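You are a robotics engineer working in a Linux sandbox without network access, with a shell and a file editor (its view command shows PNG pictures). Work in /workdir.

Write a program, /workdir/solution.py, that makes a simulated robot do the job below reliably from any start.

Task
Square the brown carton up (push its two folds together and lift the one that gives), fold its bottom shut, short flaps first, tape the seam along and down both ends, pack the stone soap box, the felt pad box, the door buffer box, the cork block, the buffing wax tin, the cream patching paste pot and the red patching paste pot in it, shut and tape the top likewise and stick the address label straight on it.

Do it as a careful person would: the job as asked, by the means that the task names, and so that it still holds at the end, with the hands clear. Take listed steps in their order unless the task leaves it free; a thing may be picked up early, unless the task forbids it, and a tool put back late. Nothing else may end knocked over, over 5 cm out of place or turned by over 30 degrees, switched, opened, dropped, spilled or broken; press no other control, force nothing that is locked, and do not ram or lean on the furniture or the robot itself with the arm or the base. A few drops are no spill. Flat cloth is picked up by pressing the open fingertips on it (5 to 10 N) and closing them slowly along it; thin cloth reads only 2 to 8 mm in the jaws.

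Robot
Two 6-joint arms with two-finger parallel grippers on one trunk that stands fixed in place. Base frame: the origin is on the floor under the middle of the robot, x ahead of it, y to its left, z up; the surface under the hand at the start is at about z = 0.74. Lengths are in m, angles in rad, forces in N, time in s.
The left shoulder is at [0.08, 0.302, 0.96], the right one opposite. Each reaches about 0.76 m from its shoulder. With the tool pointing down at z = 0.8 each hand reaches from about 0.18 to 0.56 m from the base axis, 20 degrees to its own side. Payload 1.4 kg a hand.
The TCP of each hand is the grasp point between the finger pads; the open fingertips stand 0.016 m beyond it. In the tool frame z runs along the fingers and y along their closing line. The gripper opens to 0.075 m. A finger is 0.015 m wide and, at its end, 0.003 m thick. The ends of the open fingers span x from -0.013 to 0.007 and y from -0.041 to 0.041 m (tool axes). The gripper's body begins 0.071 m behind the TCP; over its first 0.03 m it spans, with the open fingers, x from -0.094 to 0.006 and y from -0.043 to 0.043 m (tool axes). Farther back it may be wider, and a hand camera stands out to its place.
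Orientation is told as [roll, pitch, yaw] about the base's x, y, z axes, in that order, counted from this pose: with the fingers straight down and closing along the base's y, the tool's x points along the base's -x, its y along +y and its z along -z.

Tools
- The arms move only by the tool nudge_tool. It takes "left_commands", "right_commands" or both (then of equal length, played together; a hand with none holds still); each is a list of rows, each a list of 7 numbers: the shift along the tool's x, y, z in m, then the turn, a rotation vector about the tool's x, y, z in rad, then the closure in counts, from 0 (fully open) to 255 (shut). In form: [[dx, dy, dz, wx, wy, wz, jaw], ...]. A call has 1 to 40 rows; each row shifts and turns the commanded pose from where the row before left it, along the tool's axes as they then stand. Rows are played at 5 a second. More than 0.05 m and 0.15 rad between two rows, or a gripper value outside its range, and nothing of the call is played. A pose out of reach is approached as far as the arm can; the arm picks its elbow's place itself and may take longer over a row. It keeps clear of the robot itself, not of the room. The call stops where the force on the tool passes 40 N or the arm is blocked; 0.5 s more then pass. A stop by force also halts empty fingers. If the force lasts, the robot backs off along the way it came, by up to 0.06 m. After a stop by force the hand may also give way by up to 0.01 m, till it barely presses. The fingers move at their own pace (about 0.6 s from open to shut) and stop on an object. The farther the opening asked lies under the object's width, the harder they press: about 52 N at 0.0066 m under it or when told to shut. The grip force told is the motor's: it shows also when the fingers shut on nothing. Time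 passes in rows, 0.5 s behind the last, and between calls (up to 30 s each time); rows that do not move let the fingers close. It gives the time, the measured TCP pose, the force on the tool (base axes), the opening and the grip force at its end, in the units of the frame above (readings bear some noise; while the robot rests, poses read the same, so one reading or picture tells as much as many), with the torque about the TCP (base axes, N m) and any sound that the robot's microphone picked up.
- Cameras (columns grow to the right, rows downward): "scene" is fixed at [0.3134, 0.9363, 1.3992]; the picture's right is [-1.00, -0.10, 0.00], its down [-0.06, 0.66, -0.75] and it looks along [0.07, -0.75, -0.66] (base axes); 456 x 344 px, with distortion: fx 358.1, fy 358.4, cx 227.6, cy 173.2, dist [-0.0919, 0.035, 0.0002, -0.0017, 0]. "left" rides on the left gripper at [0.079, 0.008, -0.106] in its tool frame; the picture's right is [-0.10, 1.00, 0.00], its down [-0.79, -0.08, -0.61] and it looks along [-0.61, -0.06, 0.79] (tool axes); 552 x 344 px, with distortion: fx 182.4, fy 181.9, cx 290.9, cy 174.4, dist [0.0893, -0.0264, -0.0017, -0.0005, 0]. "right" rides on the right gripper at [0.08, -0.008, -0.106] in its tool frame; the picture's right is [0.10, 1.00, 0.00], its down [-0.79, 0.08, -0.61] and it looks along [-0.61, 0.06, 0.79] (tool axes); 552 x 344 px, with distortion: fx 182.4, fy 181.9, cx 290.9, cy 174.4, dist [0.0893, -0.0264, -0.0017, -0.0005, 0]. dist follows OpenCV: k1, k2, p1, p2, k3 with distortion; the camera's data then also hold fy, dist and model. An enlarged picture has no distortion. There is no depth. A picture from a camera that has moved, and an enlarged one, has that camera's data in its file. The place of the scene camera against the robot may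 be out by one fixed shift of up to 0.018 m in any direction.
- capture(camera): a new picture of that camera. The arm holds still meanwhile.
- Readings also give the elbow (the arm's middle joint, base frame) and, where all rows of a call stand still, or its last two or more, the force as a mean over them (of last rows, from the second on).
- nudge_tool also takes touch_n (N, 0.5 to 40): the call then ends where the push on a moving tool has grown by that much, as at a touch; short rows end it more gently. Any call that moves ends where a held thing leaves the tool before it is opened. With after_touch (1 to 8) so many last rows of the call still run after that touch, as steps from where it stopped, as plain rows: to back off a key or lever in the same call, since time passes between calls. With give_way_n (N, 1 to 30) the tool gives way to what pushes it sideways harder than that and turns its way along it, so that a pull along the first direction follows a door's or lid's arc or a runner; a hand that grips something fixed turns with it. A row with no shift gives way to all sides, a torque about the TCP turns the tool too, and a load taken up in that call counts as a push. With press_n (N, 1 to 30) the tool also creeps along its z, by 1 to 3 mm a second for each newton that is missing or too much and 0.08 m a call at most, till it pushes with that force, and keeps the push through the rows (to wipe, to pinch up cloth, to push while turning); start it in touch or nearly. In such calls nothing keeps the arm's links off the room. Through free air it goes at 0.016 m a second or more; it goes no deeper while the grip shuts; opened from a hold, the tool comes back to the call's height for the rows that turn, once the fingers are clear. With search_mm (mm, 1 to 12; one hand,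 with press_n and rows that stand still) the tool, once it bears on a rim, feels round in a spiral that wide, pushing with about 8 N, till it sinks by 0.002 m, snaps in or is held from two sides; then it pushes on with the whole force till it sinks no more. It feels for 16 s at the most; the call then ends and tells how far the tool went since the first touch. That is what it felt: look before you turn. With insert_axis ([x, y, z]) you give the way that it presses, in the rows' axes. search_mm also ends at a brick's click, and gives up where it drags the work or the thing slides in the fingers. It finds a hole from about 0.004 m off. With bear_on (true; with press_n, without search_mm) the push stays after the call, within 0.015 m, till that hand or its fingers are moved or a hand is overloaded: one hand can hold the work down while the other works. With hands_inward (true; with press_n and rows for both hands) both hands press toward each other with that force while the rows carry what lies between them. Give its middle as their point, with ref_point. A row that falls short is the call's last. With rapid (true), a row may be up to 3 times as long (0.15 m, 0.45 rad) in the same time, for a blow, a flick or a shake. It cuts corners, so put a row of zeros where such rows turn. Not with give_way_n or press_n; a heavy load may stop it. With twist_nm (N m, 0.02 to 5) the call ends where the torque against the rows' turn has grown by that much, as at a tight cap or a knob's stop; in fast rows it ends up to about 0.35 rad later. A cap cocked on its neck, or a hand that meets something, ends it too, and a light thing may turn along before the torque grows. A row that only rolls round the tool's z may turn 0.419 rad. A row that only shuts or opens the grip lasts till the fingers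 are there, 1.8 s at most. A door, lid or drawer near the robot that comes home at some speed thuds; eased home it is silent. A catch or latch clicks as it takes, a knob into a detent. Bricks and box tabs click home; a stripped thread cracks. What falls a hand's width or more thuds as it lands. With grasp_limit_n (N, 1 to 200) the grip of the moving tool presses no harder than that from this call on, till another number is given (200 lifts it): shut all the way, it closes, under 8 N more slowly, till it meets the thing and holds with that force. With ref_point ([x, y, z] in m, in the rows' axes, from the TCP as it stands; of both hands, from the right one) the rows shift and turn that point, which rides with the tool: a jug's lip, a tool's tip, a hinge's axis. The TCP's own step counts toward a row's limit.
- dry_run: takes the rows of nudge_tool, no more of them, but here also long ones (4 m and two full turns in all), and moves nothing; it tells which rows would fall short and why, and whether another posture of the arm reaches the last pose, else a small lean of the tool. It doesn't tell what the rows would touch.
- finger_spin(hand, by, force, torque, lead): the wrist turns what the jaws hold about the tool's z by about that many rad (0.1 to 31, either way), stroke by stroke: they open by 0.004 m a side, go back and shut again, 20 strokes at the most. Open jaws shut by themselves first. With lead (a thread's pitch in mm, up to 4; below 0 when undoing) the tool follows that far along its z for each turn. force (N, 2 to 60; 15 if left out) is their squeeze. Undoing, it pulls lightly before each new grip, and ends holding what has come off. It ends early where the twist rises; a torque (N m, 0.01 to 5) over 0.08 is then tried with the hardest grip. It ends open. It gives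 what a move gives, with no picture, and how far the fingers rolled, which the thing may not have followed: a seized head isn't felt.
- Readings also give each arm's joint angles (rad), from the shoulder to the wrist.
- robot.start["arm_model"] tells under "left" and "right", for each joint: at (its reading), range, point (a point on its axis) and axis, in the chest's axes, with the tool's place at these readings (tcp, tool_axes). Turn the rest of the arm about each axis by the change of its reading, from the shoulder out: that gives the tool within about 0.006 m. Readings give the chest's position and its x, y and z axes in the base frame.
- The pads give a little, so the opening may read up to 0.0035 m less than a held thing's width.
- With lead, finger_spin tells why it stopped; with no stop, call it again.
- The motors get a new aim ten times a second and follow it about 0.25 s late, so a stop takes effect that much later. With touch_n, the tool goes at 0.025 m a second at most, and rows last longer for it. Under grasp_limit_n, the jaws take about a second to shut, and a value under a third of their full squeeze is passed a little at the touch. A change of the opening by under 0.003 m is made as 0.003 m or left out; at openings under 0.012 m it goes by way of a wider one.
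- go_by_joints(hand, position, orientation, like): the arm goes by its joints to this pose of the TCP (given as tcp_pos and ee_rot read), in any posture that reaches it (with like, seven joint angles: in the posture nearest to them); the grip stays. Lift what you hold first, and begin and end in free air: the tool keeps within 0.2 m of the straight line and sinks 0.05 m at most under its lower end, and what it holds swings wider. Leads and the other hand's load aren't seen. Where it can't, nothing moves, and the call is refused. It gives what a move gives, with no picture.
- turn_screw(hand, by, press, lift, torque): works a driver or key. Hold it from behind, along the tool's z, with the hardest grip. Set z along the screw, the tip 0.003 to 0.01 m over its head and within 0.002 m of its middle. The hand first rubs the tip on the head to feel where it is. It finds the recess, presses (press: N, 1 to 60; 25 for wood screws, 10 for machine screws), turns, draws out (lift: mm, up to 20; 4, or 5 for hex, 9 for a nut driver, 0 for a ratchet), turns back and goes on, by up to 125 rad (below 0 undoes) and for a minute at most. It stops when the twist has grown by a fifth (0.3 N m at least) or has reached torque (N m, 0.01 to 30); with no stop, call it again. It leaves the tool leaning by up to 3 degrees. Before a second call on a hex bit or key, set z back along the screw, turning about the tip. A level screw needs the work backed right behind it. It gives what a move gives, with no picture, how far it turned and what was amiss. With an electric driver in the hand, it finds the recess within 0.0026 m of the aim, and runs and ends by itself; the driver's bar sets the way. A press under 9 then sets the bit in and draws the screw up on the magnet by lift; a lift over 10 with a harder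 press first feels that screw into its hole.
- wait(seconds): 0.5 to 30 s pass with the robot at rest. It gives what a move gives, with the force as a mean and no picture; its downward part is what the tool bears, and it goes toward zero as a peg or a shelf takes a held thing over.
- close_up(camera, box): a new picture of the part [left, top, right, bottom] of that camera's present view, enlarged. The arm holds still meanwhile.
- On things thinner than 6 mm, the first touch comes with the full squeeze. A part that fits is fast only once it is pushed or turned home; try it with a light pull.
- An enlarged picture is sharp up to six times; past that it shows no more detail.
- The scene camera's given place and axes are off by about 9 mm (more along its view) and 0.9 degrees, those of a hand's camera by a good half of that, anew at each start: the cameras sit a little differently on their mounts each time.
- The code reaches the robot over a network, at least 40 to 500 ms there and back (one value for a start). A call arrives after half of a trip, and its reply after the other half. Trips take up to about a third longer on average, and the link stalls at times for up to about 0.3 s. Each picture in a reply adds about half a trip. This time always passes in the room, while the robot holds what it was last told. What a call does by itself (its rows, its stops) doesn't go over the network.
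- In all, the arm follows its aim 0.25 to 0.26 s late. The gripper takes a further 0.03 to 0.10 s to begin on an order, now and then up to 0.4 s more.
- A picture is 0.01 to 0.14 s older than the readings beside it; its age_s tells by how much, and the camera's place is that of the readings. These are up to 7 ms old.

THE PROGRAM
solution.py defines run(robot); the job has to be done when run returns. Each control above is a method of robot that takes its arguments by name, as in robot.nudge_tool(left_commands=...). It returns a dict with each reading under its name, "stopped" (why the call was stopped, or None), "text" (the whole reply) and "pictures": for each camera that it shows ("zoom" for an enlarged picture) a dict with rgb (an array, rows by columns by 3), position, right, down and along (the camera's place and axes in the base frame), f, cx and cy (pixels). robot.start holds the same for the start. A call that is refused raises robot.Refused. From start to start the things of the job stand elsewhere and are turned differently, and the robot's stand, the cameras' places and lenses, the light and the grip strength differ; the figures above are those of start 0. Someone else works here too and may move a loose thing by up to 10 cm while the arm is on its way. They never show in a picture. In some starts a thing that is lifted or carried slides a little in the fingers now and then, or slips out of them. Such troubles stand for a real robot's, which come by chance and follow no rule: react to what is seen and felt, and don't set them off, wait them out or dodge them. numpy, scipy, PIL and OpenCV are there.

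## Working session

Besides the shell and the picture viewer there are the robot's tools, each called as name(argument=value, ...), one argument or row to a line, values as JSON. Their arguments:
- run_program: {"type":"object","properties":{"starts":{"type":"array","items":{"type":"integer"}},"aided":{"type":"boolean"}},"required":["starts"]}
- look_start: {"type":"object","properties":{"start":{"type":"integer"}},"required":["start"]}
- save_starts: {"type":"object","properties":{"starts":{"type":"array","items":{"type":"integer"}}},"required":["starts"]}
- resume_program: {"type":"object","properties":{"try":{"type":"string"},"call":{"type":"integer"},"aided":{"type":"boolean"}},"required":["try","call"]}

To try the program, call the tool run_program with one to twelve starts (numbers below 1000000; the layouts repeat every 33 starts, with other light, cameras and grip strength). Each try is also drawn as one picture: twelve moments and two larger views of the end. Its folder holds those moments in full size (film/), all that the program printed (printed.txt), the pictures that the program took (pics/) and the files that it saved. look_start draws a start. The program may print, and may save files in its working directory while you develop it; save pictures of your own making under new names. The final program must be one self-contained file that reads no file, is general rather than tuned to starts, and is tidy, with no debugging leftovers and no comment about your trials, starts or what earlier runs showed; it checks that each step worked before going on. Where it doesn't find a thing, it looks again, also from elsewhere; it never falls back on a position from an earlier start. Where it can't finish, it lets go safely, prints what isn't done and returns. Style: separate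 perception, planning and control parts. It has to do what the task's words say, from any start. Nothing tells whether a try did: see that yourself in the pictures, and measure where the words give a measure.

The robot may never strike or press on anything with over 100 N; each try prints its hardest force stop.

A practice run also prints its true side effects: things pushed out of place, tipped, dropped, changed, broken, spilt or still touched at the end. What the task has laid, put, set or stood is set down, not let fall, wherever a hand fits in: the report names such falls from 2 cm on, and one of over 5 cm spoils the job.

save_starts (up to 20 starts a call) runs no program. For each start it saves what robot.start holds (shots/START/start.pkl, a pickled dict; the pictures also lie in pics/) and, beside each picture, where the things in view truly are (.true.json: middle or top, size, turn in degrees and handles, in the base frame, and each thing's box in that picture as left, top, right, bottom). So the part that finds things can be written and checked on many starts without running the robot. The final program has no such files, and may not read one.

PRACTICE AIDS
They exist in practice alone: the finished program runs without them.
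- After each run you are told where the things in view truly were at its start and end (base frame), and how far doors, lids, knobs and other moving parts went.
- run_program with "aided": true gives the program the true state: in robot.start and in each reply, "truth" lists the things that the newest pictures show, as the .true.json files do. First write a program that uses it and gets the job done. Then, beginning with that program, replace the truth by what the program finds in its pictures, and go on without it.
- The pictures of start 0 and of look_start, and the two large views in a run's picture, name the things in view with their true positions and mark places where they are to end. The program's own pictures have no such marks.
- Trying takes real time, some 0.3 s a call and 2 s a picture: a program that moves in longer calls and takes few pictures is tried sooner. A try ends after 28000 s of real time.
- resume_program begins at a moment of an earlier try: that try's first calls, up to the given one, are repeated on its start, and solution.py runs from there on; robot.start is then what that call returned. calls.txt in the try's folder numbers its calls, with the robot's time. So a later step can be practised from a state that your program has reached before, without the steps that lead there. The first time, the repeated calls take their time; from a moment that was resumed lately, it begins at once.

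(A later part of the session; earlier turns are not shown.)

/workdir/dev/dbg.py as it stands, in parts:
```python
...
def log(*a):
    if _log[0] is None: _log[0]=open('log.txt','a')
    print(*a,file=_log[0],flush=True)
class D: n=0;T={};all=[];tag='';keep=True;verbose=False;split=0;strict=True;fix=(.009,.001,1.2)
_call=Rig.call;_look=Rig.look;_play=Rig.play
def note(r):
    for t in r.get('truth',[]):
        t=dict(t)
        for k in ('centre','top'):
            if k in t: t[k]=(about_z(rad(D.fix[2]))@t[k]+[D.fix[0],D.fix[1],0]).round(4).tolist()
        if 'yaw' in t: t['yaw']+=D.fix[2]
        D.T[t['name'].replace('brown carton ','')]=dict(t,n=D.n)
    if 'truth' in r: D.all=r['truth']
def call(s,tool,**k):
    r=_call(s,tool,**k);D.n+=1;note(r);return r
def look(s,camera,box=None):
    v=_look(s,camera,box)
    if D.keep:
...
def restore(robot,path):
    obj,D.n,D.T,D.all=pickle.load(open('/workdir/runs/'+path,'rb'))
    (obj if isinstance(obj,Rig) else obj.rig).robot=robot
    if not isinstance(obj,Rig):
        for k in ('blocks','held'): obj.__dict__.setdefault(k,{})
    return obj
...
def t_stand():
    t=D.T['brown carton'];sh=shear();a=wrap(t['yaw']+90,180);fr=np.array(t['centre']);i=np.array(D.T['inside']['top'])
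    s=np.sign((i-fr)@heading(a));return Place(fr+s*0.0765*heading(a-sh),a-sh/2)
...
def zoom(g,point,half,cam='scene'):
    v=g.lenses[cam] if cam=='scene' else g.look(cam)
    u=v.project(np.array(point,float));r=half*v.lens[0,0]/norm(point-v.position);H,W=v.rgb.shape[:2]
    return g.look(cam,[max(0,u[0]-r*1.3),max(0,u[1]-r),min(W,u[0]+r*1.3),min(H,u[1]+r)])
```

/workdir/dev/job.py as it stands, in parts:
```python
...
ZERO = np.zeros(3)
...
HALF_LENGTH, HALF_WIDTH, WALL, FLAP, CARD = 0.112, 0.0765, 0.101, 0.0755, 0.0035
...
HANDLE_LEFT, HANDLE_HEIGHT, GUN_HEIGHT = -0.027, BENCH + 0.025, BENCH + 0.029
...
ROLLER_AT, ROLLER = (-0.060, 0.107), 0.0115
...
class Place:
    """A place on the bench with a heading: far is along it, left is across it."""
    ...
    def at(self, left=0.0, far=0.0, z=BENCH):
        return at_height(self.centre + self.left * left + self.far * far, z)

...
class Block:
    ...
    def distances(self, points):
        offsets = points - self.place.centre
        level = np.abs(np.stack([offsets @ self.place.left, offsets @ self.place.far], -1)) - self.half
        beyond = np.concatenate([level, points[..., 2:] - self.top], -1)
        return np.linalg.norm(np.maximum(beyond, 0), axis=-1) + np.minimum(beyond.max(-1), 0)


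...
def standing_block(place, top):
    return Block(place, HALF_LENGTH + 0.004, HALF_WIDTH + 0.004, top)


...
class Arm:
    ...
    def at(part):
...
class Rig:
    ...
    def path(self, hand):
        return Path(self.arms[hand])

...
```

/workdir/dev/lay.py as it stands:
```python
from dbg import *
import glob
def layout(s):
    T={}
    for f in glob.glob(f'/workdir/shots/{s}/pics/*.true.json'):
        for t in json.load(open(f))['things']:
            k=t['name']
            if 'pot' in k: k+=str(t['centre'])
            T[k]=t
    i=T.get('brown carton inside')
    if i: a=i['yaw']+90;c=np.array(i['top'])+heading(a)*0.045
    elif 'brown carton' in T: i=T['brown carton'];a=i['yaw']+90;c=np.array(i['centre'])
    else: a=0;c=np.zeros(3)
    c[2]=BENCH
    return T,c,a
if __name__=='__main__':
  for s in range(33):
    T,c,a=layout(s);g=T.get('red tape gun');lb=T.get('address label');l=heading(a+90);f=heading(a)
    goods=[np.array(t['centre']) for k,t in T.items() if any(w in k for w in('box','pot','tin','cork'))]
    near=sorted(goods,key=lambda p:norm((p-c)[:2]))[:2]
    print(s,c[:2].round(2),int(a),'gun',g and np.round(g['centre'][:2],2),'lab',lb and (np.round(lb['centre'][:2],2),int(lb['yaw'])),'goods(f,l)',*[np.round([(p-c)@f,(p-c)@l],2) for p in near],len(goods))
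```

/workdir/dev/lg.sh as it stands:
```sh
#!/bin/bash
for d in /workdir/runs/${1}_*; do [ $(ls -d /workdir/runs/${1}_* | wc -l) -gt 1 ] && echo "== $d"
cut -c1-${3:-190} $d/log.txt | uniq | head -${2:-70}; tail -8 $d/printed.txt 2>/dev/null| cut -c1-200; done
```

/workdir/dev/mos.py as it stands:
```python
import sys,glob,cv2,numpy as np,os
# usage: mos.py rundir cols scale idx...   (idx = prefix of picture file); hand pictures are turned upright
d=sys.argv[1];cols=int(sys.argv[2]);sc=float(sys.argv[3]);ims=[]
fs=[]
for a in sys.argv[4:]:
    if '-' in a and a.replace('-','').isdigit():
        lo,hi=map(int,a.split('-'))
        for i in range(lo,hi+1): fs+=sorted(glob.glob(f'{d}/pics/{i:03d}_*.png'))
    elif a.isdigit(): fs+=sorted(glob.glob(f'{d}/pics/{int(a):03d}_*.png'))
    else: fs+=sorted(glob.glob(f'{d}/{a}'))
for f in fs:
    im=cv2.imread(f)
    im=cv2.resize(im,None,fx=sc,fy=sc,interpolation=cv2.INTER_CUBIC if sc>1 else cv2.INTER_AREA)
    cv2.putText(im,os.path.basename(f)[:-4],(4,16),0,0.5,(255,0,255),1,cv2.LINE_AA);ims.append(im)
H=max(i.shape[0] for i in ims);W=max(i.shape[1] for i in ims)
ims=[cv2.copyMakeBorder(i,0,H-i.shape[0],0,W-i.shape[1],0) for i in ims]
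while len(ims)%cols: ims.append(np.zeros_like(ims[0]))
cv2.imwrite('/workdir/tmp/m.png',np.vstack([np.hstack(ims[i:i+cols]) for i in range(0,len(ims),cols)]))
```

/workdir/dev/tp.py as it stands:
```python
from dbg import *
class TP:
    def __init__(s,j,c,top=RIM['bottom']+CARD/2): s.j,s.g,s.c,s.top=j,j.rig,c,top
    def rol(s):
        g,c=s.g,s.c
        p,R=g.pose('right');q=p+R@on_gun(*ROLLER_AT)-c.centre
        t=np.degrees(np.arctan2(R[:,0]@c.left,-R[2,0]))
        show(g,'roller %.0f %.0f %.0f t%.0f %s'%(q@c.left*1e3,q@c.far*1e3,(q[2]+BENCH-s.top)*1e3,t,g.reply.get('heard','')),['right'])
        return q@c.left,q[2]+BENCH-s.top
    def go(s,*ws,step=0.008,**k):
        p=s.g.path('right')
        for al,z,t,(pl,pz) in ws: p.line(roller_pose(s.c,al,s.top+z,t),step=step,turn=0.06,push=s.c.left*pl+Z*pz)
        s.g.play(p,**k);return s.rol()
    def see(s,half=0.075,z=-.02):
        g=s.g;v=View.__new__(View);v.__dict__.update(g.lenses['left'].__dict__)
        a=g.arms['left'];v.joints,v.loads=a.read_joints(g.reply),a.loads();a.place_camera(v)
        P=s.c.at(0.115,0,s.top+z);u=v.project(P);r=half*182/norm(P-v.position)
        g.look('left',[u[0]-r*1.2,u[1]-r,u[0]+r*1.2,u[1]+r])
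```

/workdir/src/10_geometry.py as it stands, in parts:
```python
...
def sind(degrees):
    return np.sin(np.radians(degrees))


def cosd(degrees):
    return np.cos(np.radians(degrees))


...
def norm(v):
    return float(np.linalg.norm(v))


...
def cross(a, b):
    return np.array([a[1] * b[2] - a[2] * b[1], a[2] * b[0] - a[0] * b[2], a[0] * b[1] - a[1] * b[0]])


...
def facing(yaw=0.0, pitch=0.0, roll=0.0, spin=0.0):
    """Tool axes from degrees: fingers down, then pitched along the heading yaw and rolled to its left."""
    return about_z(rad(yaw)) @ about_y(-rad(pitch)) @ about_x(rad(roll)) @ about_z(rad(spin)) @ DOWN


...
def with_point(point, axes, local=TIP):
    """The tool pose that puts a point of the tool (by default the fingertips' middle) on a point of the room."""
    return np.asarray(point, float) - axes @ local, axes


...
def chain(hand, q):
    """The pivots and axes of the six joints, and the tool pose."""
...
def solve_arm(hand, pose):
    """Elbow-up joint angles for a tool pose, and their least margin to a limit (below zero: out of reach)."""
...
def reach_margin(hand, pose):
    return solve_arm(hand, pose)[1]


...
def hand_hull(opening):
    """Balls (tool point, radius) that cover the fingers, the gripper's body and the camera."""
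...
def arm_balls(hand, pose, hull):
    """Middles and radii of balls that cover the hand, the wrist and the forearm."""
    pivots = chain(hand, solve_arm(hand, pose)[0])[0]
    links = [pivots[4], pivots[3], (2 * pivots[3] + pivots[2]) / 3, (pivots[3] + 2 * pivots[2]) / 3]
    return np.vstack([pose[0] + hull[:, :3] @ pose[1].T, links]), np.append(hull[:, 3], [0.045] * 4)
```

```bash
cd /workdir; dev/lg.sh 063 | sed 's/W=.*|/|/'; python3 dev/mos.py runs/063_start9 4 0.7 'v/*.png'
```

```text
#122 t=244 roller -36 1 11 t-0 rip R[438,-60,1121] e[1,0,0] F[-2,-4,5] w22 |[341,-13,866] y-74 t90
#124 t=253 roller 45 -1 11 t-16 rip,rip R[402,69,1123] e[0,-3,-1] F[-2,-6,3] w22 |[340,-13,866] y-74 t90
CKPT mid call 124 t 252.6
#125 t=254 roller 52 -4 9 t-16 rip R[399,77,1121] e[-1,-5,-3] F[-3,-7,-5] w22 |[340,-13,866] y-74 t90
#126 t=256 roller 103 -2 9 t-16  R[386,126,1121] e[-1,-3,-3] F[-3,-9,-4] w22 |[340,-13,866] y-74 t90
#129 t=261 roller 114 -1 8 t-58 snap,rip R[351,257,1056] e[-1,-2,2] F[-3,-15,-4] w22 |[340,-13,866] y-74 t90
CKPT end call 131 t 261.0
#132 t=262 roller 126 -1 -5 t-58  R[348,268,1043] e[-2,-1,-5] F[-4,-15,-5] w22 |[341,-15,866] y-74 t90
#133 t=264 roller 126 -1 -5 t-59  R[348,270,1041] e[-1,-2,3] F[-2,-10,-4] w22 |[341,-15,866] y-74 t90
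#135 t=265 roller 122 -1 -18 t-59  R[350,266,1028] e[0,-2,5] F[2,9,-3] w22 |[342,-18,866] y-74 t90
#137 t=267 roller 119 -1 -38 t-59  R[349,262,1009] e[-2,0,6] F[2,8,-4] w22 |[342,-21,866] y-73 t90
#139 t=268 roller 115 2 -56 t-58  R[352,258,991] e[-1,1,9] F[-1,0,-1] w22 |[344,-25,866] y-73 t90
CKPT down call 140 t 268.2
#141 t=270 roller 137 -1 -51 t-59  R[345,280,995] e[-1,-2,12] F[-4,-16,-3] w22 |[344,-25,866] y-73 t90
#143 t=272 roller 155 -0 -48 t-58  R[340,297,999] e[-1,-4,16] F[-1,-11,-4] w22 |[344,-25,866] y-73 t90
#145 t=275 roller 152 -1 -64 t-30  R[363,219,1036] e[0,-2,-5] F[3,11,-4] w22 |[344,-25,866] y-73 t90
#147 t=278 roller 172 1 -63 t-10  R[376,175,1050] e[1,-1,-3] F[3,9,-4] w22 |[344,-25,866] y-73 t90
```

View /workdir/tmp/m.png

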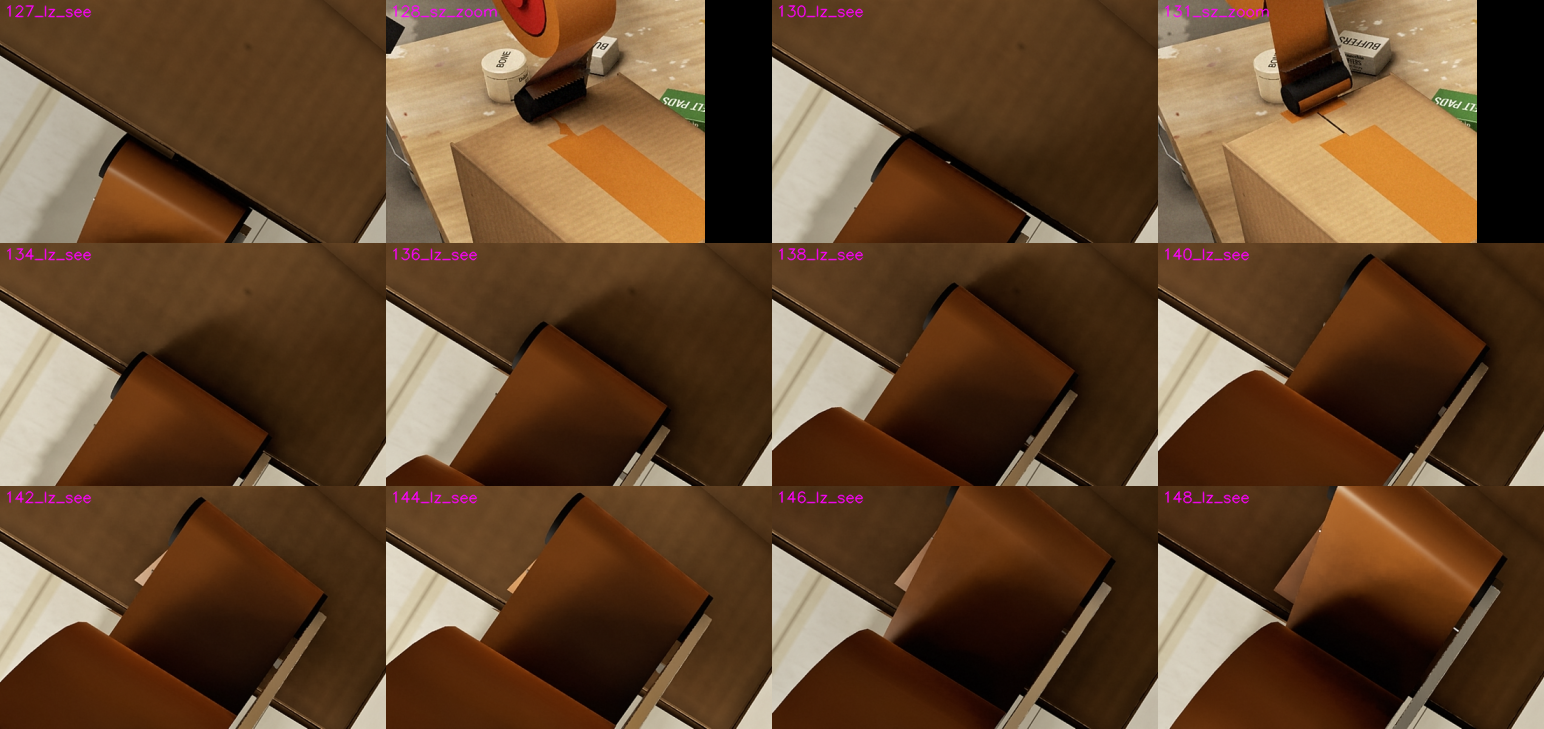

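```bash
cd /workdir; python3 - <<'EOF'
s=open('dev/dbg.py').read()
s=s.replace("r=_call(s,tool,**k);D.n+=1;note(r);return r","r=_call(s,tool,**k);D.n+=1;note(r)\n    if r.get('heard') and D.sounds: log(f'    #{D.n} heard',r['heard'])\n    return r")
s=s.replace("class D: n=0;","class D: sounds=True;n=0;")
open('dev/dbg.py','w').write(s)
s=open('dev/tp.py').read()
s=s.replace(",g.reply.get('heard','')),",",''),")
open('dev/tp.py','w').write(s)
EOF
cat > solution.py <<'EOF'
import sys; sys.path.insert(0,'/workdir/dev')
from tp import *
def run(robot):
    j=restore(robot,'063_start9/ck_mid.pkl');g=rig=j.rig
    c=t_stand();t=TP(j,c);go=t.go;top=t.top;half=HALF_LENGTH+CARD/2;R=ROLLER
    def z(): zoom(g,c.at(0.1,0,.925),.075)
    go((0.07,R,-15,(0.5,-9)));z()
    go((0.07,R,-15,(0,0)),(0.075,R+0.012,-15,(0,0)));z()
    go((0.10,R+0.012,-15,(0,0)));z()
    go((0.13,R+0.012,-15,(0,0)));z()
    go((0.16,R+0.012,-15,(0,0)));z()
    log(g.reply['text'][:1500])
    go((0.165,R-0.01,-15,(0,0)));z()
    go((0.16,R-0.03,-15,(0,0)));z()
    go((0.16,R-0.03,10,(0,0)));z()
    go((0.16,R-0.03,25,(0,0)));z()
    go((0.16,R-0.03,40,(0,0)));z()
    go((0.18,R-0.03,40,(0,0)));z()
    go((0.2,R+0.03,20,(0,0)));z()
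EOF
```

```text
(no output)
```

resume_program(
  try="runs/063_start9",
  call=124,
  aided=true,
)

```text
start 9: the program ran to its end; ended at 278 s after 24 calls; force stops 0; side effects: cp gun is still touched; picture: runs/064_start9/film.png
truly, at the start (base frame, m): brown carton middle [0.498, -0.03, 0.742], turned -98.0 degrees; stone soap box middle [0.429, 0.272, 0.754], turned -140.0 degrees; brown carton inside top [0.454, -0.024, 0.818], turned -98.0 degrees; felt pad box middle [0.559, 0.254, 0.756], turned 136.0 degrees; door buffer box middle [0.51, 0.42, 0.752], turned 135.0 degrees; cork block middle [0.682, 0.232, 0.753], turned 36.0 degrees; buffing wax tin middle [0.374, 0.162, 0.755], turned 38.0 degrees; patching paste pot middle [0.417, 0.404, 0.76], turned 57.0 degrees; patching paste pot middle [0.702, 0.341, 0.76], turned -101.0 degrees; address label middle [0.611, -0.557, 0.815], turned -79.0 degrees; brown carton front bottom flap middle [0.41, -0.018, 0.742], turned to 0.0 degrees (shut 90.0, open 0.0); brown carton back bottom flap middle [0.389, -0.166, 0.751], turned to 0.0 degrees (shut 90.0, open 0.0); brown carton left bottom flap middle [0.419, 0.016, 0.748], turned to 0.0 degrees (shut 90.0, open 0.0); brown carton back wall middle [0.477, -0.179, 0.751], turned to 178.0 degrees (shut 90.0, open 0.0); brown carton left wall middle [0.503, 0.005, 0.748], turned to 2.0 degrees (shut 90.0, open 0.0); brown carton right wall middle [0.472, -0.214, 0.744], turned to 2.0 degrees (shut 90.0, open 0.0)
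truly, at the end (base frame, m): brown carton middle [0.331, -0.021, 0.866], turned -75.0 degrees; brown carton inside top [0.405, -0.001, 0.911], turned -75.0 degrees; felt pad box middle [0.559, 0.254, 0.756], turned 136.0 degrees; door buffer box middle [0.51, 0.42, 0.752], turned 135.0 degrees; cork block middle [0.682, 0.232, 0.753], turned 36.0 degrees; patching paste pot middle [0.417, 0.404, 0.76], turned 57.0 degrees; patching paste pot middle [0.702, 0.341, 0.76], turned -101.0 degrees; address label middle [0.611, -0.557, 0.815], turned -79.0 degrees; red tape gun middle [0.385, 0.095, 1.084], turned 97.0 degrees; brown carton left bottom flap middle [0.385, 0.067, 0.912], turned to 91.6 degrees (shut 90.0, open 0.0); brown carton front bottom flap middle [0.368, -0.011, 0.917], turned to 90.3 degrees (shut 90.0, open 0.0); brown carton back bottom flap middle [0.444, 0.003, 0.917], turned to 90.2 degrees (shut 90.0, open 0.0); brown carton left wall middle [0.377, 0.104, 0.866], turned to 87.4 degrees (shut 90.0, open 0.0); brown carton right bottom flap middle [0.427, -0.075, 0.912], turned to 91.4 degrees (shut 90.0, open 0.0); brown carton back wall middle [0.481, 0.013, 0.866], turned to 92.6 degrees (shut 90.0, open 0.0); brown carton left top flap middle [0.377, 0.104, 0.782], turned to -0.0 degrees (shut 90.0, open 0.0)
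truly, parts that move: brown carton front bottom flap turns from 90 (shut) to 0 (open) degrees: 0 at the start, 0 to 90.4 on the way, 90.3 at the end; brown carton back bottom flap turns from 90 (shut) to 0 (open) degrees: 0 at the start, 0 to 90.4 on the way, 90.2 at the end; brown carton left bottom flap turns from 90 (shut) to 0 (open) degrees: 0 at the start, 0 to 91.6 on the way, 91.6 at the end; brown carton back wall turns from 90 (shut) to 0 (open) degrees: 178 at the start, 92.6 to 178 on the way, 92.6 at the end; brown carton left wall turns from 90 (shut) to 0 (open) degrees: 2 at the start, 2 to 87.4 on the way, 87.4 at the end; brown carton right wall turns from 90 (shut) to 0 (open) degrees: 2 at the start, 2 to 87.4 on the way, 87.4 at the end; brown carton left top flap turns from 90 (shut) to 0 (open) degrees: -0 at the start, -0 to -0 on the way, -0 at the end; brown carton right bottom flap turns from 90 (shut) to 0 (open) degrees: 91.4 at the start, 91.4 to 91.4 on the way, 91.4 at the end
```

```bash
cd /workdir; dev/lg.sh 064 | sed 's/W=.*|/|/'; python3 dev/mos.py runs/064_start9 4 0.8 'v/*.png'
```

```text
    #125 heard rip
#125 t=254 roller 63 -2 11 t-16  R[396,88,1123] e[0,-3,-1] F[-2,-6,2] w22 |[340,-13,866] y-74 t90
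#127 t=256 roller 73 -1 28 t-15  R[393,93,1141] e[-2,-3,5] F[-3,-7,-7] w22 |[340,-13,866] y-74 t90
#129 t=257 roller 98 -1 28 t-15  R[387,116,1141] e[-1,-4,5] F[-3,-8,-7] w22 |[340,-13,866] y-74 t90
#131 t=259 roller 130 -0 29 t-14  R[379,145,1141] e[-2,-3,6] F[-2,-10,-7] w22 |[340,-13,866] y-74 t90
    #133 heard snap
#133 t=261 roller 160 0 29 t-14  R[371,174,1142] e[-2,-3,6] F[-3,-11,-7] w22 |[340,-13,866] y-74 t90
clock: 260.9
left_tcp_pos: [0.4189, 0.4103, 0.9036]
left_ee_rot: [-0.928, -0.613, 0.08]
left_wrist_force: [-2.9, -3.5, -0.8]
left_moment: [0.16, -0.04, -0.07]
left_gripper_width: 0.0499
left_grasp_force: 0.1
left_joint angles: [-0.635, 0.686, 0.0, 1.459, 1.255, 0.531, -1.018]
left_elbow: [0.211, 0.4109, 1.1641]
right_tcp_pos: [0.3713, 0.1614, 1.139]
right_ee_rot: [-1.548, -1.271, 1.754]
right_wrist_force: [-3.4, -11.0, -7.1]
right_moment: [0.33, 0.06, 0.02]
right_gripper_width: 0.0219
right_grasp_force: 51.2
right_joint angles: [1.251, 0.464, 0.0, 1.398, -0.278, 2.618, -0.29]
right_elbow: [0.1031, -0.169, 1.1959]
right joints allow a turn about the tool's z of: [2.269, -1.745]
chest position: [-0.0003, 0.0002, 0.9602]
chest axes: [[1.0, 0.0, -0.0001], [0.0, 1.0, 0.0], [0.0001, 0.0, 1.0]]
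heard: snap
#135 t=262 roller 161 -1 13 t-15  R[371,178,1125] e[-1,-5,11] F[0,0,-1] w22 |[340,-13,866] y-74 t90
#137 t=264 roller 157 0 -7 t-15  R[372,174,1105] e[-1,-4,12] F[1,3,-1] w22 |[340,-13,866] y-74 t90
#139 t=267 roller 160 -0 -19 t10  R[395,97,1082] e[1,0,-1] F[3,7,-3] w22 |[340,-13,866] y-74 t90
#141 t=270 roller 163 1 -14 t26  R[406,55,1063] e[0,1,3] F[3,6,-4] w22 |[340,-13,866] y-74 t90
#143 t=272 roller 168 11 16 t43  R[417,18,1052] e[2,1,27] F[2,3,1] w22 |[340,-13,866] y-74 t90
#145 t=274 roller 185 12 17 t44  R[413,34,1052] e[2,-3,27] F[-4,-7,-2] w22 |[340,-13,866] y-74 t90
#147 t=278 roller 201 1 47 t21  R[391,104,1133] e[-1,-2,5] F[-3,-8,-7] w22 |[340,-13,866] y-74 t90
```

View /workdir/tmp/m.png

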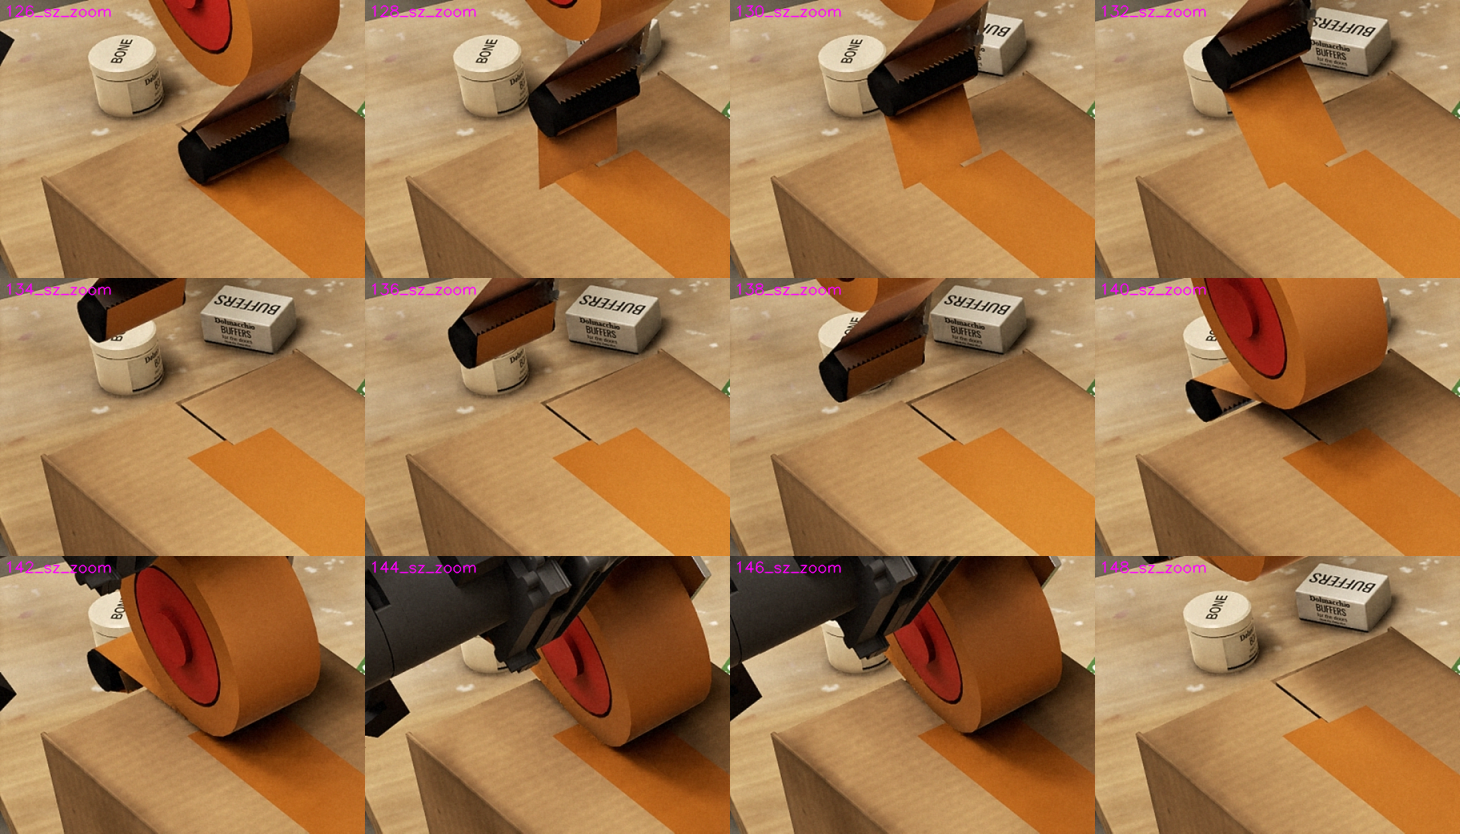

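```bash
cd /workdir/dev; cat > s_tape.py <<'EOF'
from dbg import *
def hpose(gun,rev,gam):
    grip=-0.085 if rev else -0.10
    return gun.at(HANDLE_LEFT,grip,HANDLE_HEIGHT),facing(gun.yaw,gam,0,180*rev)
def gun_frame(c,al,z,t):
    ahead=-Z*cosd(t)+c.left*sind(t);up=-c.far;left=cross(up,ahead)
    Rg=np.column_stack([ahead,left,up]);o=c.at(al,0,z)-Rg@[ROLLER_AT[1],ROLLER_AT[0],0]
    return o,Rg
def rpose(c,al,z,t,rev,gam):
    o,Rg=gun_frame(c,al,z,t);p,R=hpose(Place(ZERO,0),rev,gam)
    return o+Rg@(p-Z*GUN_HEIGHT),Rg@R
GB=np.array([(0,0,0,.058),(-.08,-.027,0,.02),(-.11,-.027,0,.02),(-.14,-.027,0,.02),(-.175,-.027,0,.02),(.107,-.06,.015,.016),(.107,-.06,-.015,.016),(.07,-.045,0,.03)])
def full(hand,p,hull):
    m,r=arm_balls(hand,p,hull);pv=chain(hand,solve_arm(hand,p)[0])[0]
    return np.vstack([m,pv[2],(pv[1]+pv[2])/2,pv[1]]),np.r_[r,.05,.05,.06]
def body(m,r):
    m,r=m[:-3],r[:-3]
    d=np.stack([m[:,0]-.14,np.abs(m[:,1])-.38,m[:,2]-.93],1);a=np.linalg.norm(np.maximum(d,0),axis=1)+np.minimum(d.max(1),0)-r
    b=np.hypot(m[:,0]+.03,m[:,1])-.06-r
    return min(a.min(),b.min())
H22=hand_hull(.022)
def path(top): 
    h=.114+.0115
    return [(-h,top-.055,0),(-h,top,0),(-.05,top+.011,-5),(.05,top+.011,-25),(.11,top+.011,-42),(h,top-.055,-42)]
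if __name__=='__main__':
  for rev,gam in((1,0),(1,-20),(1,15),(0,0),(0,20),(0,35),(0,50)):
    print('rev',rev,'gam',gam)
    for a in (15,30,45,60,75,90,105):
        row=[]
        for cx in (.42,.47,.52):
            for cy in (-.2,-.1,0,.1):
                c=Place([cx,cy],a);ms=[];bs=[]
                for top in (.918,.846):
                    for w in path(top):
                        p=rpose(c,*w,rev,gam);ms.append(reach_margin('right',p));bs.append(body(*full('right',p,H22)))
                row.append('  .  ' if min(ms)<0 else '%2d/%-2d'%(min(ms)*100,max(-9,min(bs)*100)))
            row.append('|')
        print('%4d'%a,*row)
EOF
python3 s_tape.py; python3 lay.py | cut -c1-150
```

```text
rev 1 gam 0
  15 29/1  31/2  40/2    .   | 33/4  41/5  43/5    .   | 39/8  47/8  32/8    .   |
  30 15/1  32/1  43/1  41/1  | 19/1  35/2  49/2  30/2  | 23/4  40/4  57/5  16/5  |
  45  1/1  18/1  36/1  55/1  |  9/1  20/1  39/1  62/1  | 12/2  24/2  42/3  67/3  |
  60   .    8/0  21/0  40/0  |   .   10/1  23/1  42/1  |  1/1  13/1  27/2  23/3  |
  75   .     .   11/0  25/0  |   .     .   13/1  12/1  |   .    1/1    .     .   |
  90   .     .     .    1/1  |   .     .     .     .   |   .     .     .     .   |
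 105   .     .     .     .   |   .     .     .     .   |   .     .     .     .   |
rev 1 gam -20
  15   .     .     .     .   |   .     .     .     .   |   .     .     .     .   |
  30   .     .     .     .   |   .     .     .     .   |   .     .     .    2/3  |
  45   .     .     .     .   |   .     .     .    1/0  |   .     .     .   14/3  |
  60   .     .     .     .   |   .     .     .     .   |   .     .     .     .   |
  75   .     .     .     .   |   .     .     .     .   |   .     .     .     .   |
  90   .     .     .     .   |   .     .     .     .   |   .     .     .     .   |
 105   .     .     .     .   |   .     .     .     .   |   .     .     .     .   |
rev 1 gam 15
  15 48/6  41/6   0/6    .   | 59/9  50/9    .     .   | 69/12 57/12   .     .   |
  30 53/4  57/4  53/4    .   | 60/6  69/6  62/6    .   | 70/8  79/8  50/9    .   |
  45 21/2  58/2  72/2  58/1  | 27/4  63/4  84/4  51/4  | 36/6  53/6  51/7  29/7  |
  60   .   25/1  63/1  59/1  |  2/4  30/4  41/4  20/4  |   .     .     .     .   |
  75   .    1/1  28/1   7/1  |   .     .     .     .   |   .     .     .     .   |
  90   .     .     .     .   |   .     .     .     .   |   .     .     .     .   |
 105   .     .     .     .   |   .     .     .     .   |   .     .     .     .   |
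rev 0 gam 0
  15   .     .     .     .   |   .     .     .     .   |   .     .     .     .   |
  30   .     .     .     .   |   .     .     .     .   |   .     .     .     .   |
  45   .     .     .     .   |   .     .     .     .   |   .     .     .     .   |
  60   .     .     .     .   |   .     .     .     .   |   .     .     .     .   |
  75   .     .     .     .   |   .     .     .     .   |   .     .     .     .   |
  90   .     .     .     .   |   .     .     .     .   |   .     .     .     .   |
 105   .     .     .     .   |   .     .     .     .   |   .     .     .     .   |
rev 0 gam 20
  15   .     .     .     .   |   .     .     .     .   |   .     .     .     .   |
  30   .     .     .     .   |   .     .     .     .   |   .     .     .     .   |
  45   .     .     .     .   |   .     .     .     .   |   .     .     .     .   |
  60   .     .     .     .   |   .     .     .     .   |   .     .     .     .   |
  75   .     .     .     .   |   .     .     .     .   |   .     .     .     .   |
  90   .     .     .     .   |   .     .     .     .   |   .     .     .     .   |
 105   .     .     .     .   |   .     .     .     .   |   .     .     .     .   |
rev 0 gam 35
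  15   .     .     .     .   |   .     .     .     .   |   .     .     .     .   |
  30   .     .     .     .   |   .     .     .     .   |   .     .     .     .   |
  45   .     .     .     .   |   .     .     .     .   |   .     .     .     .   |
  60   .     .     .     .   |   .     .     .     .   |   .     .     .     .   |
  75   .     .     .     .   |   .     .     .     .   |   .     .     .     .   |
  90   .     .     .     .   |   .     .     .     .   |   .     .     .     .   |
 105   .     .     .     .   |   .     .     .     .   |   .     .     .     .   |
rev 0 gam 50
  15   .     .     .     .   |   .     .     .     .   |   .     .     .     .   |
  30   .     .     .     .   |   .     .     .     .   |   .     .     .     .   |
  45   .     .     .     .   |   .     .     .     .   |   .     .     .     .   |
  60   .     .     .     .   |   .     .     .     .   |   .     .     .     .   |
  75   .     .     .     .   |   .     .     .     .   |   .     .     .     .   |
  90   .     .     .     .   |   .     .     .     .   |   .     .     .     .   |
 105   .     .     .     .   |   .     .     .     .   |   .     .     .     .   |
0 [0.52 0.15] -8 gun [ 0.45 -0.22] lab (array([ 0.48, -0.38]), -108) goods(f,l) [-0.11  0.2 ] [0.17 0.17] 7
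1 [0.44 0.16] 0 gun None lab (array([ 0.51, -0.36]), -90) goods(f,l) [-0.03  0.16] [-0.14  0.15] 7
2 [0. 0.] 0 gun [ 0.5  -0.27] lab (array([ 0.54, -0.45]), -63) goods(f,l) [0.33 0.07] [0.38 0.29] 7
3 [ 0.37 -0.02] 26 gun None lab (array([ 0.4 , -0.52]), -96) goods(f,l) [ 0.24 -0.03] [0.17 0.2 ] 7
4 [0.37 0.08] 20 gun None lab (array([ 0.57, -0.44]), -106) goods(f,l) [ 0.21 -0.07] [0.04 0.25] 7
5 [0.46 0.07] 22 gun None lab (array([ 0.53, -0.45]), -103) goods(f,l) [0.15 0.15] [0.06 0.21] 7
6 [0.33 0.06] 33 gun None lab (array([ 0.4 , -0.48]), -101) goods(f,l) [0.08 0.18] [0.23 0.01] 7
7 [0.52 0.1 ] -15 gun None lab (array([ 0.44, -0.47]), -82) goods(f,l) [-0.18  0.01] [0.12 0.15] 7
8 [0.47 0.08] 4 gun None lab (array([ 0.58, -0.43]), -118) goods(f,l) [-0.08  0.17] [0.05 0.19] 7
9 [ 0.5  -0.03] -8 gun None lab (array([ 0.61, -0.56]), -79) goods(f,l) [-0.15  0.17] [0.02 0.29] 7
10 [0.45 0.15] 4 gun None lab (array([ 0.54, -0.38]), -128) goods(f,l) [-0.03  0.21] [0.06 0.23] 7
11 [0.57 0.15] -5 gun [ 0.5  -0.22] lab (array([ 0.44, -0.38]), -106) goods(f,l) [-0.11  0.17] [-0.19 -0.05] 7
12 [0.48 0.1 ] 0 gun None lab (array([ 0.56, -0.42]), -90) goods(f,l) [0.02 0.21] [-0.1  0.2] 7
13 [0.38 0.02] 13 gun None lab (array([ 0.38, -0.51]), -63) goods(f,l) [0.23 0.07] [0.19 0.18] 7
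14 [0.42 0.01] 4 gun None lab (array([ 0.51, -0.51]), -109) goods(f,l) [0.06 0.2 ] [-0.07  0.22] 7
15 [0.47 0.03] 23 gun None lab (array([ 0.52, -0.52]), -94) goods(f,l) [0.02 0.17] [0.19 0.03] 7
16 [0.3  0.14] 1 gun None lab (array([ 0.52, -0.38]), -82) goods(f,l) [0.05 0.21] [0.14 0.24] 6
17 [0.43 0.03] 10 gun [ 0.45 -0.32] lab (array([ 0.5, -0.5]), -105) goods(f,l) [ 0.18 -0.04] [0.03 0.18] 7
18 [0.43 0.13] 34 gun None lab (array([ 0.62, -0.41]), -55) goods(f,l) [0.15 0.15] [0.22 0.09] 7
19 [0.47 0.09] 24 gun [ 0.45 -0.27] lab (array([ 0.45, -0.46]), -106) goods(f,l) [-0.    0.18] [ 0.18 -0.1 ] 7
20 [0.46 0.13] -9 gun None lab (array([ 0.56, -0.44]), -125) goods(f,l) [-0.15  0.14] [0.03 0.24] 7
21 [0.41 0.12] 13 gun [ 0.45 -0.22] lab (array([ 0.41, -0.4 ]), -103) goods(f,l) [ 0.18 -0.03] [0.06 0.19] 7
22 [0.47 0.24] -4 gun [ 0.45 -0.17] lab (array([ 0.39, -0.35]), -128) goods(f,l) [ 0.16 -0.05] [0.08 0.2 ] 7
23 [0.48 0.16] 0 gun None lab (array([ 0.56, -0.36]), -90) goods(f,l) [0.02 0.15] [0.19 0.07] 7
24 [0.41 0.09] 15 gun None lab (array([ 0.51, -0.44]), -72) goods(f,l) [ 0.16 -0.16] [0.07 0.23] 7
25 [0.46 0.04] 1 gun None lab (array([ 0.42, -0.53]), -92) goods(f,l) [-0.18  0.04] [-0.02  0.18] 7
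26 [0.48 0.17] 11 gun None lab (array([ 0.67, -0.35]), -74) goods(f,l) [-0.02  0.2 ] [ 0.21 -0.02] 7
27 [0.29 0.11] 7 gun None lab (array([ 0.5 , -0.43]), -83) goods(f,l) [0.01 0.17] [0.19 0.12] 7
28 [0.46 0.03] -2 gun None lab (array([ 0.57, -0.5 ]), -78) goods(f,l) [0.14 0.19] [0.03 0.24] 7
29 [0.48 0.24] 14 gun [ 0.45 -0.17] lab (array([ 0.46, -0.35]), -99) goods(f,l) [0.18 0.05] [0.03 0.19] 7
30 [0.47 0.08] -6 gun [ 0.45 -0.27] lab (array([ 0.43, -0.42]), -99) goods(f,l) [0.17 0.05] [-0.03  0.19] 7
31 [0.35 0.13] 4 gun None lab (array([ 0.41, -0.42]), -71) goods(f,l) [-0.05  0.18] [0.17 0.12] 7
32 [0.4  0.08] -20 gun [ 0.4  -0.27] lab (array([ 0.45, -0.46]), -67) goods(f,l) [0.2  0.09] [0.06 0.22] 7
```

```bash
cd /workdir/dev; cat > s_tape2.py <<'EOF'
from s_tape import *
H0=hand_hull(0)
def rballs(c,w,gam):
    p=rpose(c,*w,1,gam);m,r=full('right',p,H22);o,Rg=gun_frame(c,*w)
    return np.vstack([m,o+GB[:,:3]@Rg.T]),np.r_[r,GB[:,3]]
h=.114+.0115
for gam in (0,15):
 for a in (15,30,45,60):
  for cx in (.42,.47):
    row=[]
    for cy in (-.2,-.1,0,.1):
        c=Place([cx,cy],a);worst=(9,)
        for top in (.918,.846):
            if min(reach_margin('right',rpose(c,*w,1,gam)) for w in path(top))<.03: worst=None;break
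            bs=[rballs(c,w,gam) for w in [(.09,top+.011,-25),(.12,top+.011,-42),(h,top-.055,-42)]]
            B=np.vstack([b[0] for b in bs]);R=np.concatenate([b[1] for b in bs]);best=(-9,)
            for al in (-.06,.02,.095):
                for yaw in range(-150,31,30):
                    for pitch in (15,35):
                        for spin in (0,90,180,-90):
                            p=with_point(c.at(al,.062,top),facing(yaw,pitch,0,spin))
                            if reach_margin('left',p)<.05: continue
                            m,r=full('left',p,H0);cl=(cdist(m,B)-r[:,None]-R).min()
                            if cl>best[0]: best=(cl,al,yaw,pitch,spin)
            if best[0]<worst[0]: worst=best
        row.append('%-26s'%('.' if worst is None else ' '.join(str(round(v,3)) for v in worst)))
    print(gam,a,cx,'|',*row)
EOF
python3 s_tape2.py
```

```text
0 15 0.42 | -0.027 0.095 -90 35 90     -0.034 0.095 -90 35 180    -0.041 0.095 -60 35 90     .                         
0 15 0.47 | -0.047 0.095 -60 35 0      -0.036 0.095 -60 15 90     -0.043 0.095 -90 35 0      .                         
0 30 0.42 | -0.009 0.095 -90 35 90     0.0 0.095 -120 35 180      -0.024 0.095 -120 35 0     -0.036 0.095 -90 35 0     
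0 30 0.47 | -0.036 0.095 -60 35 90     -0.004 0.095 -90 35 180    -0.032 0.095 -90 35 180    -0.036 0.095 -60 35 90    
0 45 0.42 | .                          0.028 0.095 -120 35 90     0.01 0.095 -90 35 90       -0.021 0.095 -90 35 180   
0 45 0.47 | 0.011 0.095 -90 35 90      0.011 0.095 -90 35 90      0.003 0.095 -90 35 90      -0.026 0.095 -90 35 180   
0 60 0.42 | .                          0.03 -0.06 -60 35 0        0.054 -0.06 -90 35 180     0.0 0.095 -90 35 180      
0 60 0.47 | .                          0.028 0.095 -90 35 90      0.049 -0.06 -90 35 180     0.002 -0.06 -90 35 180    
15 15 0.42 | -0.027 0.095 -90 35 90     -0.035 0.095 -90 35 90     .                          .                         
15 15 0.47 | -0.047 0.095 -60 35 0      -0.04 0.095 -90 35 180     .                          .                         
15 30 0.42 | -0.01 0.095 -90 35 90      0.0 0.095 -120 35 180      -0.031 0.095 -90 35 180    .                         
15 30 0.47 | -0.036 0.095 -60 35 90     -0.004 0.095 -90 35 180    -0.032 0.095 -90 35 180    .                         
15 45 0.42 | 0.011 0.095 -90 35 90      0.028 0.095 -120 35 90     0.01 0.095 -90 35 90       -0.027 0.095 -60 35 90    
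15 45 0.47 | 0.011 0.095 -90 35 90      0.011 0.095 -90 35 90      0.003 0.095 -90 35 90      -0.026 0.095 -90 35 180   
15 60 0.42 | .                          0.03 -0.06 -60 35 0        0.054 -0.06 -90 35 180     0.0 0.095 -90 35 180      
15 60 0.47 | .                          0.028 0.095 -90 35 90      0.049 -0.06 -90 35 180     0.002 -0.06 -90 35 180    
```

```bash
cd /workdir/dev; cat > s_tape2.py <<'EOF'
from s_tape import *
H0=hand_hull(0)
def rballs(c,w,gam):
    p=rpose(c,*w,1,gam);m,r=full('right',p,H22);o,Rg=gun_frame(c,*w)
    return np.vstack([m,o+GB[:,:3]@Rg.T]),np.r_[r,GB[:,3]]
h=.114+.0115
if __name__=='__main__':
 for gam in (10,):
  for a in (15,22,30,37,45):
   for cx in (.42,.46):
    row=[]
    for cy in (-.2,-.13,-.06,0):
        c=Place([cx,cy],a);worst=(9,)
        for top in (.918,.846):
            if min(reach_margin('right',rpose(c,*w,1,gam)) for w in path(top))<.03: worst=None;break
            bs=[rballs(c,w,gam) for w in [(.09,top+.011,-20),(.12,top+.011,-36),(h,top-.055,-36)]]
            B=np.vstack([b[0] for b in bs]);R=np.concatenate([b[1] for b in bs]);best=(-9,)
            blk=standing_block(c,top)
            for al in (.095,):
                for yaw in range(-150,-44,15):
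                    for pitch in (35,50,65,80):
                        for spin in (0,90,180,-90):
                            p=with_point(c.at(al,.058,top+.003),facing(yaw,pitch,0,spin))
                            if reach_margin('left',p)<.05: continue
                            m,r=full('left',p,H0)
                            if (blk.distances(m)-r)[r>.0101].min()<.003 or (m[:,2]-r).min()<.79: continue
                            cl=(cdist(m,B)-r[:,None]-R).min()
                            if cl>best[0]: best=(cl,yaw,pitch,spin,reach_margin('left',p))
            if best[0]<worst[0]: worst=best
        row.append('%-26s'%('.' if worst is None else ' '.join(str(round(v,3)) for v in worst)))
    print(gam,a,cx,'|',*row)
EOF
python3 s_tape2.py
```

```text
10 15 0.42 | 0.025 -105 80 90 0.22      0.02 -90 80 90 0.327       -0.0 -90 80 90 0.206       -0.014 -90 65 180 0.402   
10 15 0.46 | 0.025 -105 80 90 0.135     0.021 -105 80 90 0.072     0.0 -90 80 90 0.197        -0.017 -60 80 90 0.554    
10 22 0.42 | 0.026 -105 80 90 0.224     0.026 -105 80 90 0.151     0.014 -75 80 90 0.431      -0.002 -75 80 90 0.291    
10 22 0.46 | 0.026 -105 80 90 0.202     0.026 -105 80 90 0.144     0.014 -75 80 90 0.416      -0.001 -60 80 90 0.547    
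10 30 0.42 | 0.026 -105 80 90 0.232     0.026 -105 80 90 0.154     0.025 -90 80 90 0.207      0.013 -75 80 90 0.288     
10 30 0.46 | 0.026 -105 80 90 0.208     0.026 -105 80 90 0.146     0.025 -90 80 90 0.197      0.013 -90 65 180 0.401    
10 37 0.42 | 0.027 -120 65 180 0.32     0.027 -120 65 180 0.092    0.027 -105 80 90 0.151     0.025 -90 80 180 0.14     
10 37 0.46 | 0.027 -105 80 90 0.216     0.027 -105 80 90 0.148     0.026 -105 80 180 0.111    0.025 -75 80 90 0.288     
10 45 0.42 | 0.027 -120 65 180 0.402    0.027 -120 65 180 0.193    0.027 -105 80 90 0.147     0.026 -90 80 90 0.143     
10 45 0.46 | 0.027 -105 80 90 0.229     0.027 -105 80 90 0.153     0.027 -105 80 90 0.07      0.026 -90 80 90 0.142     
```

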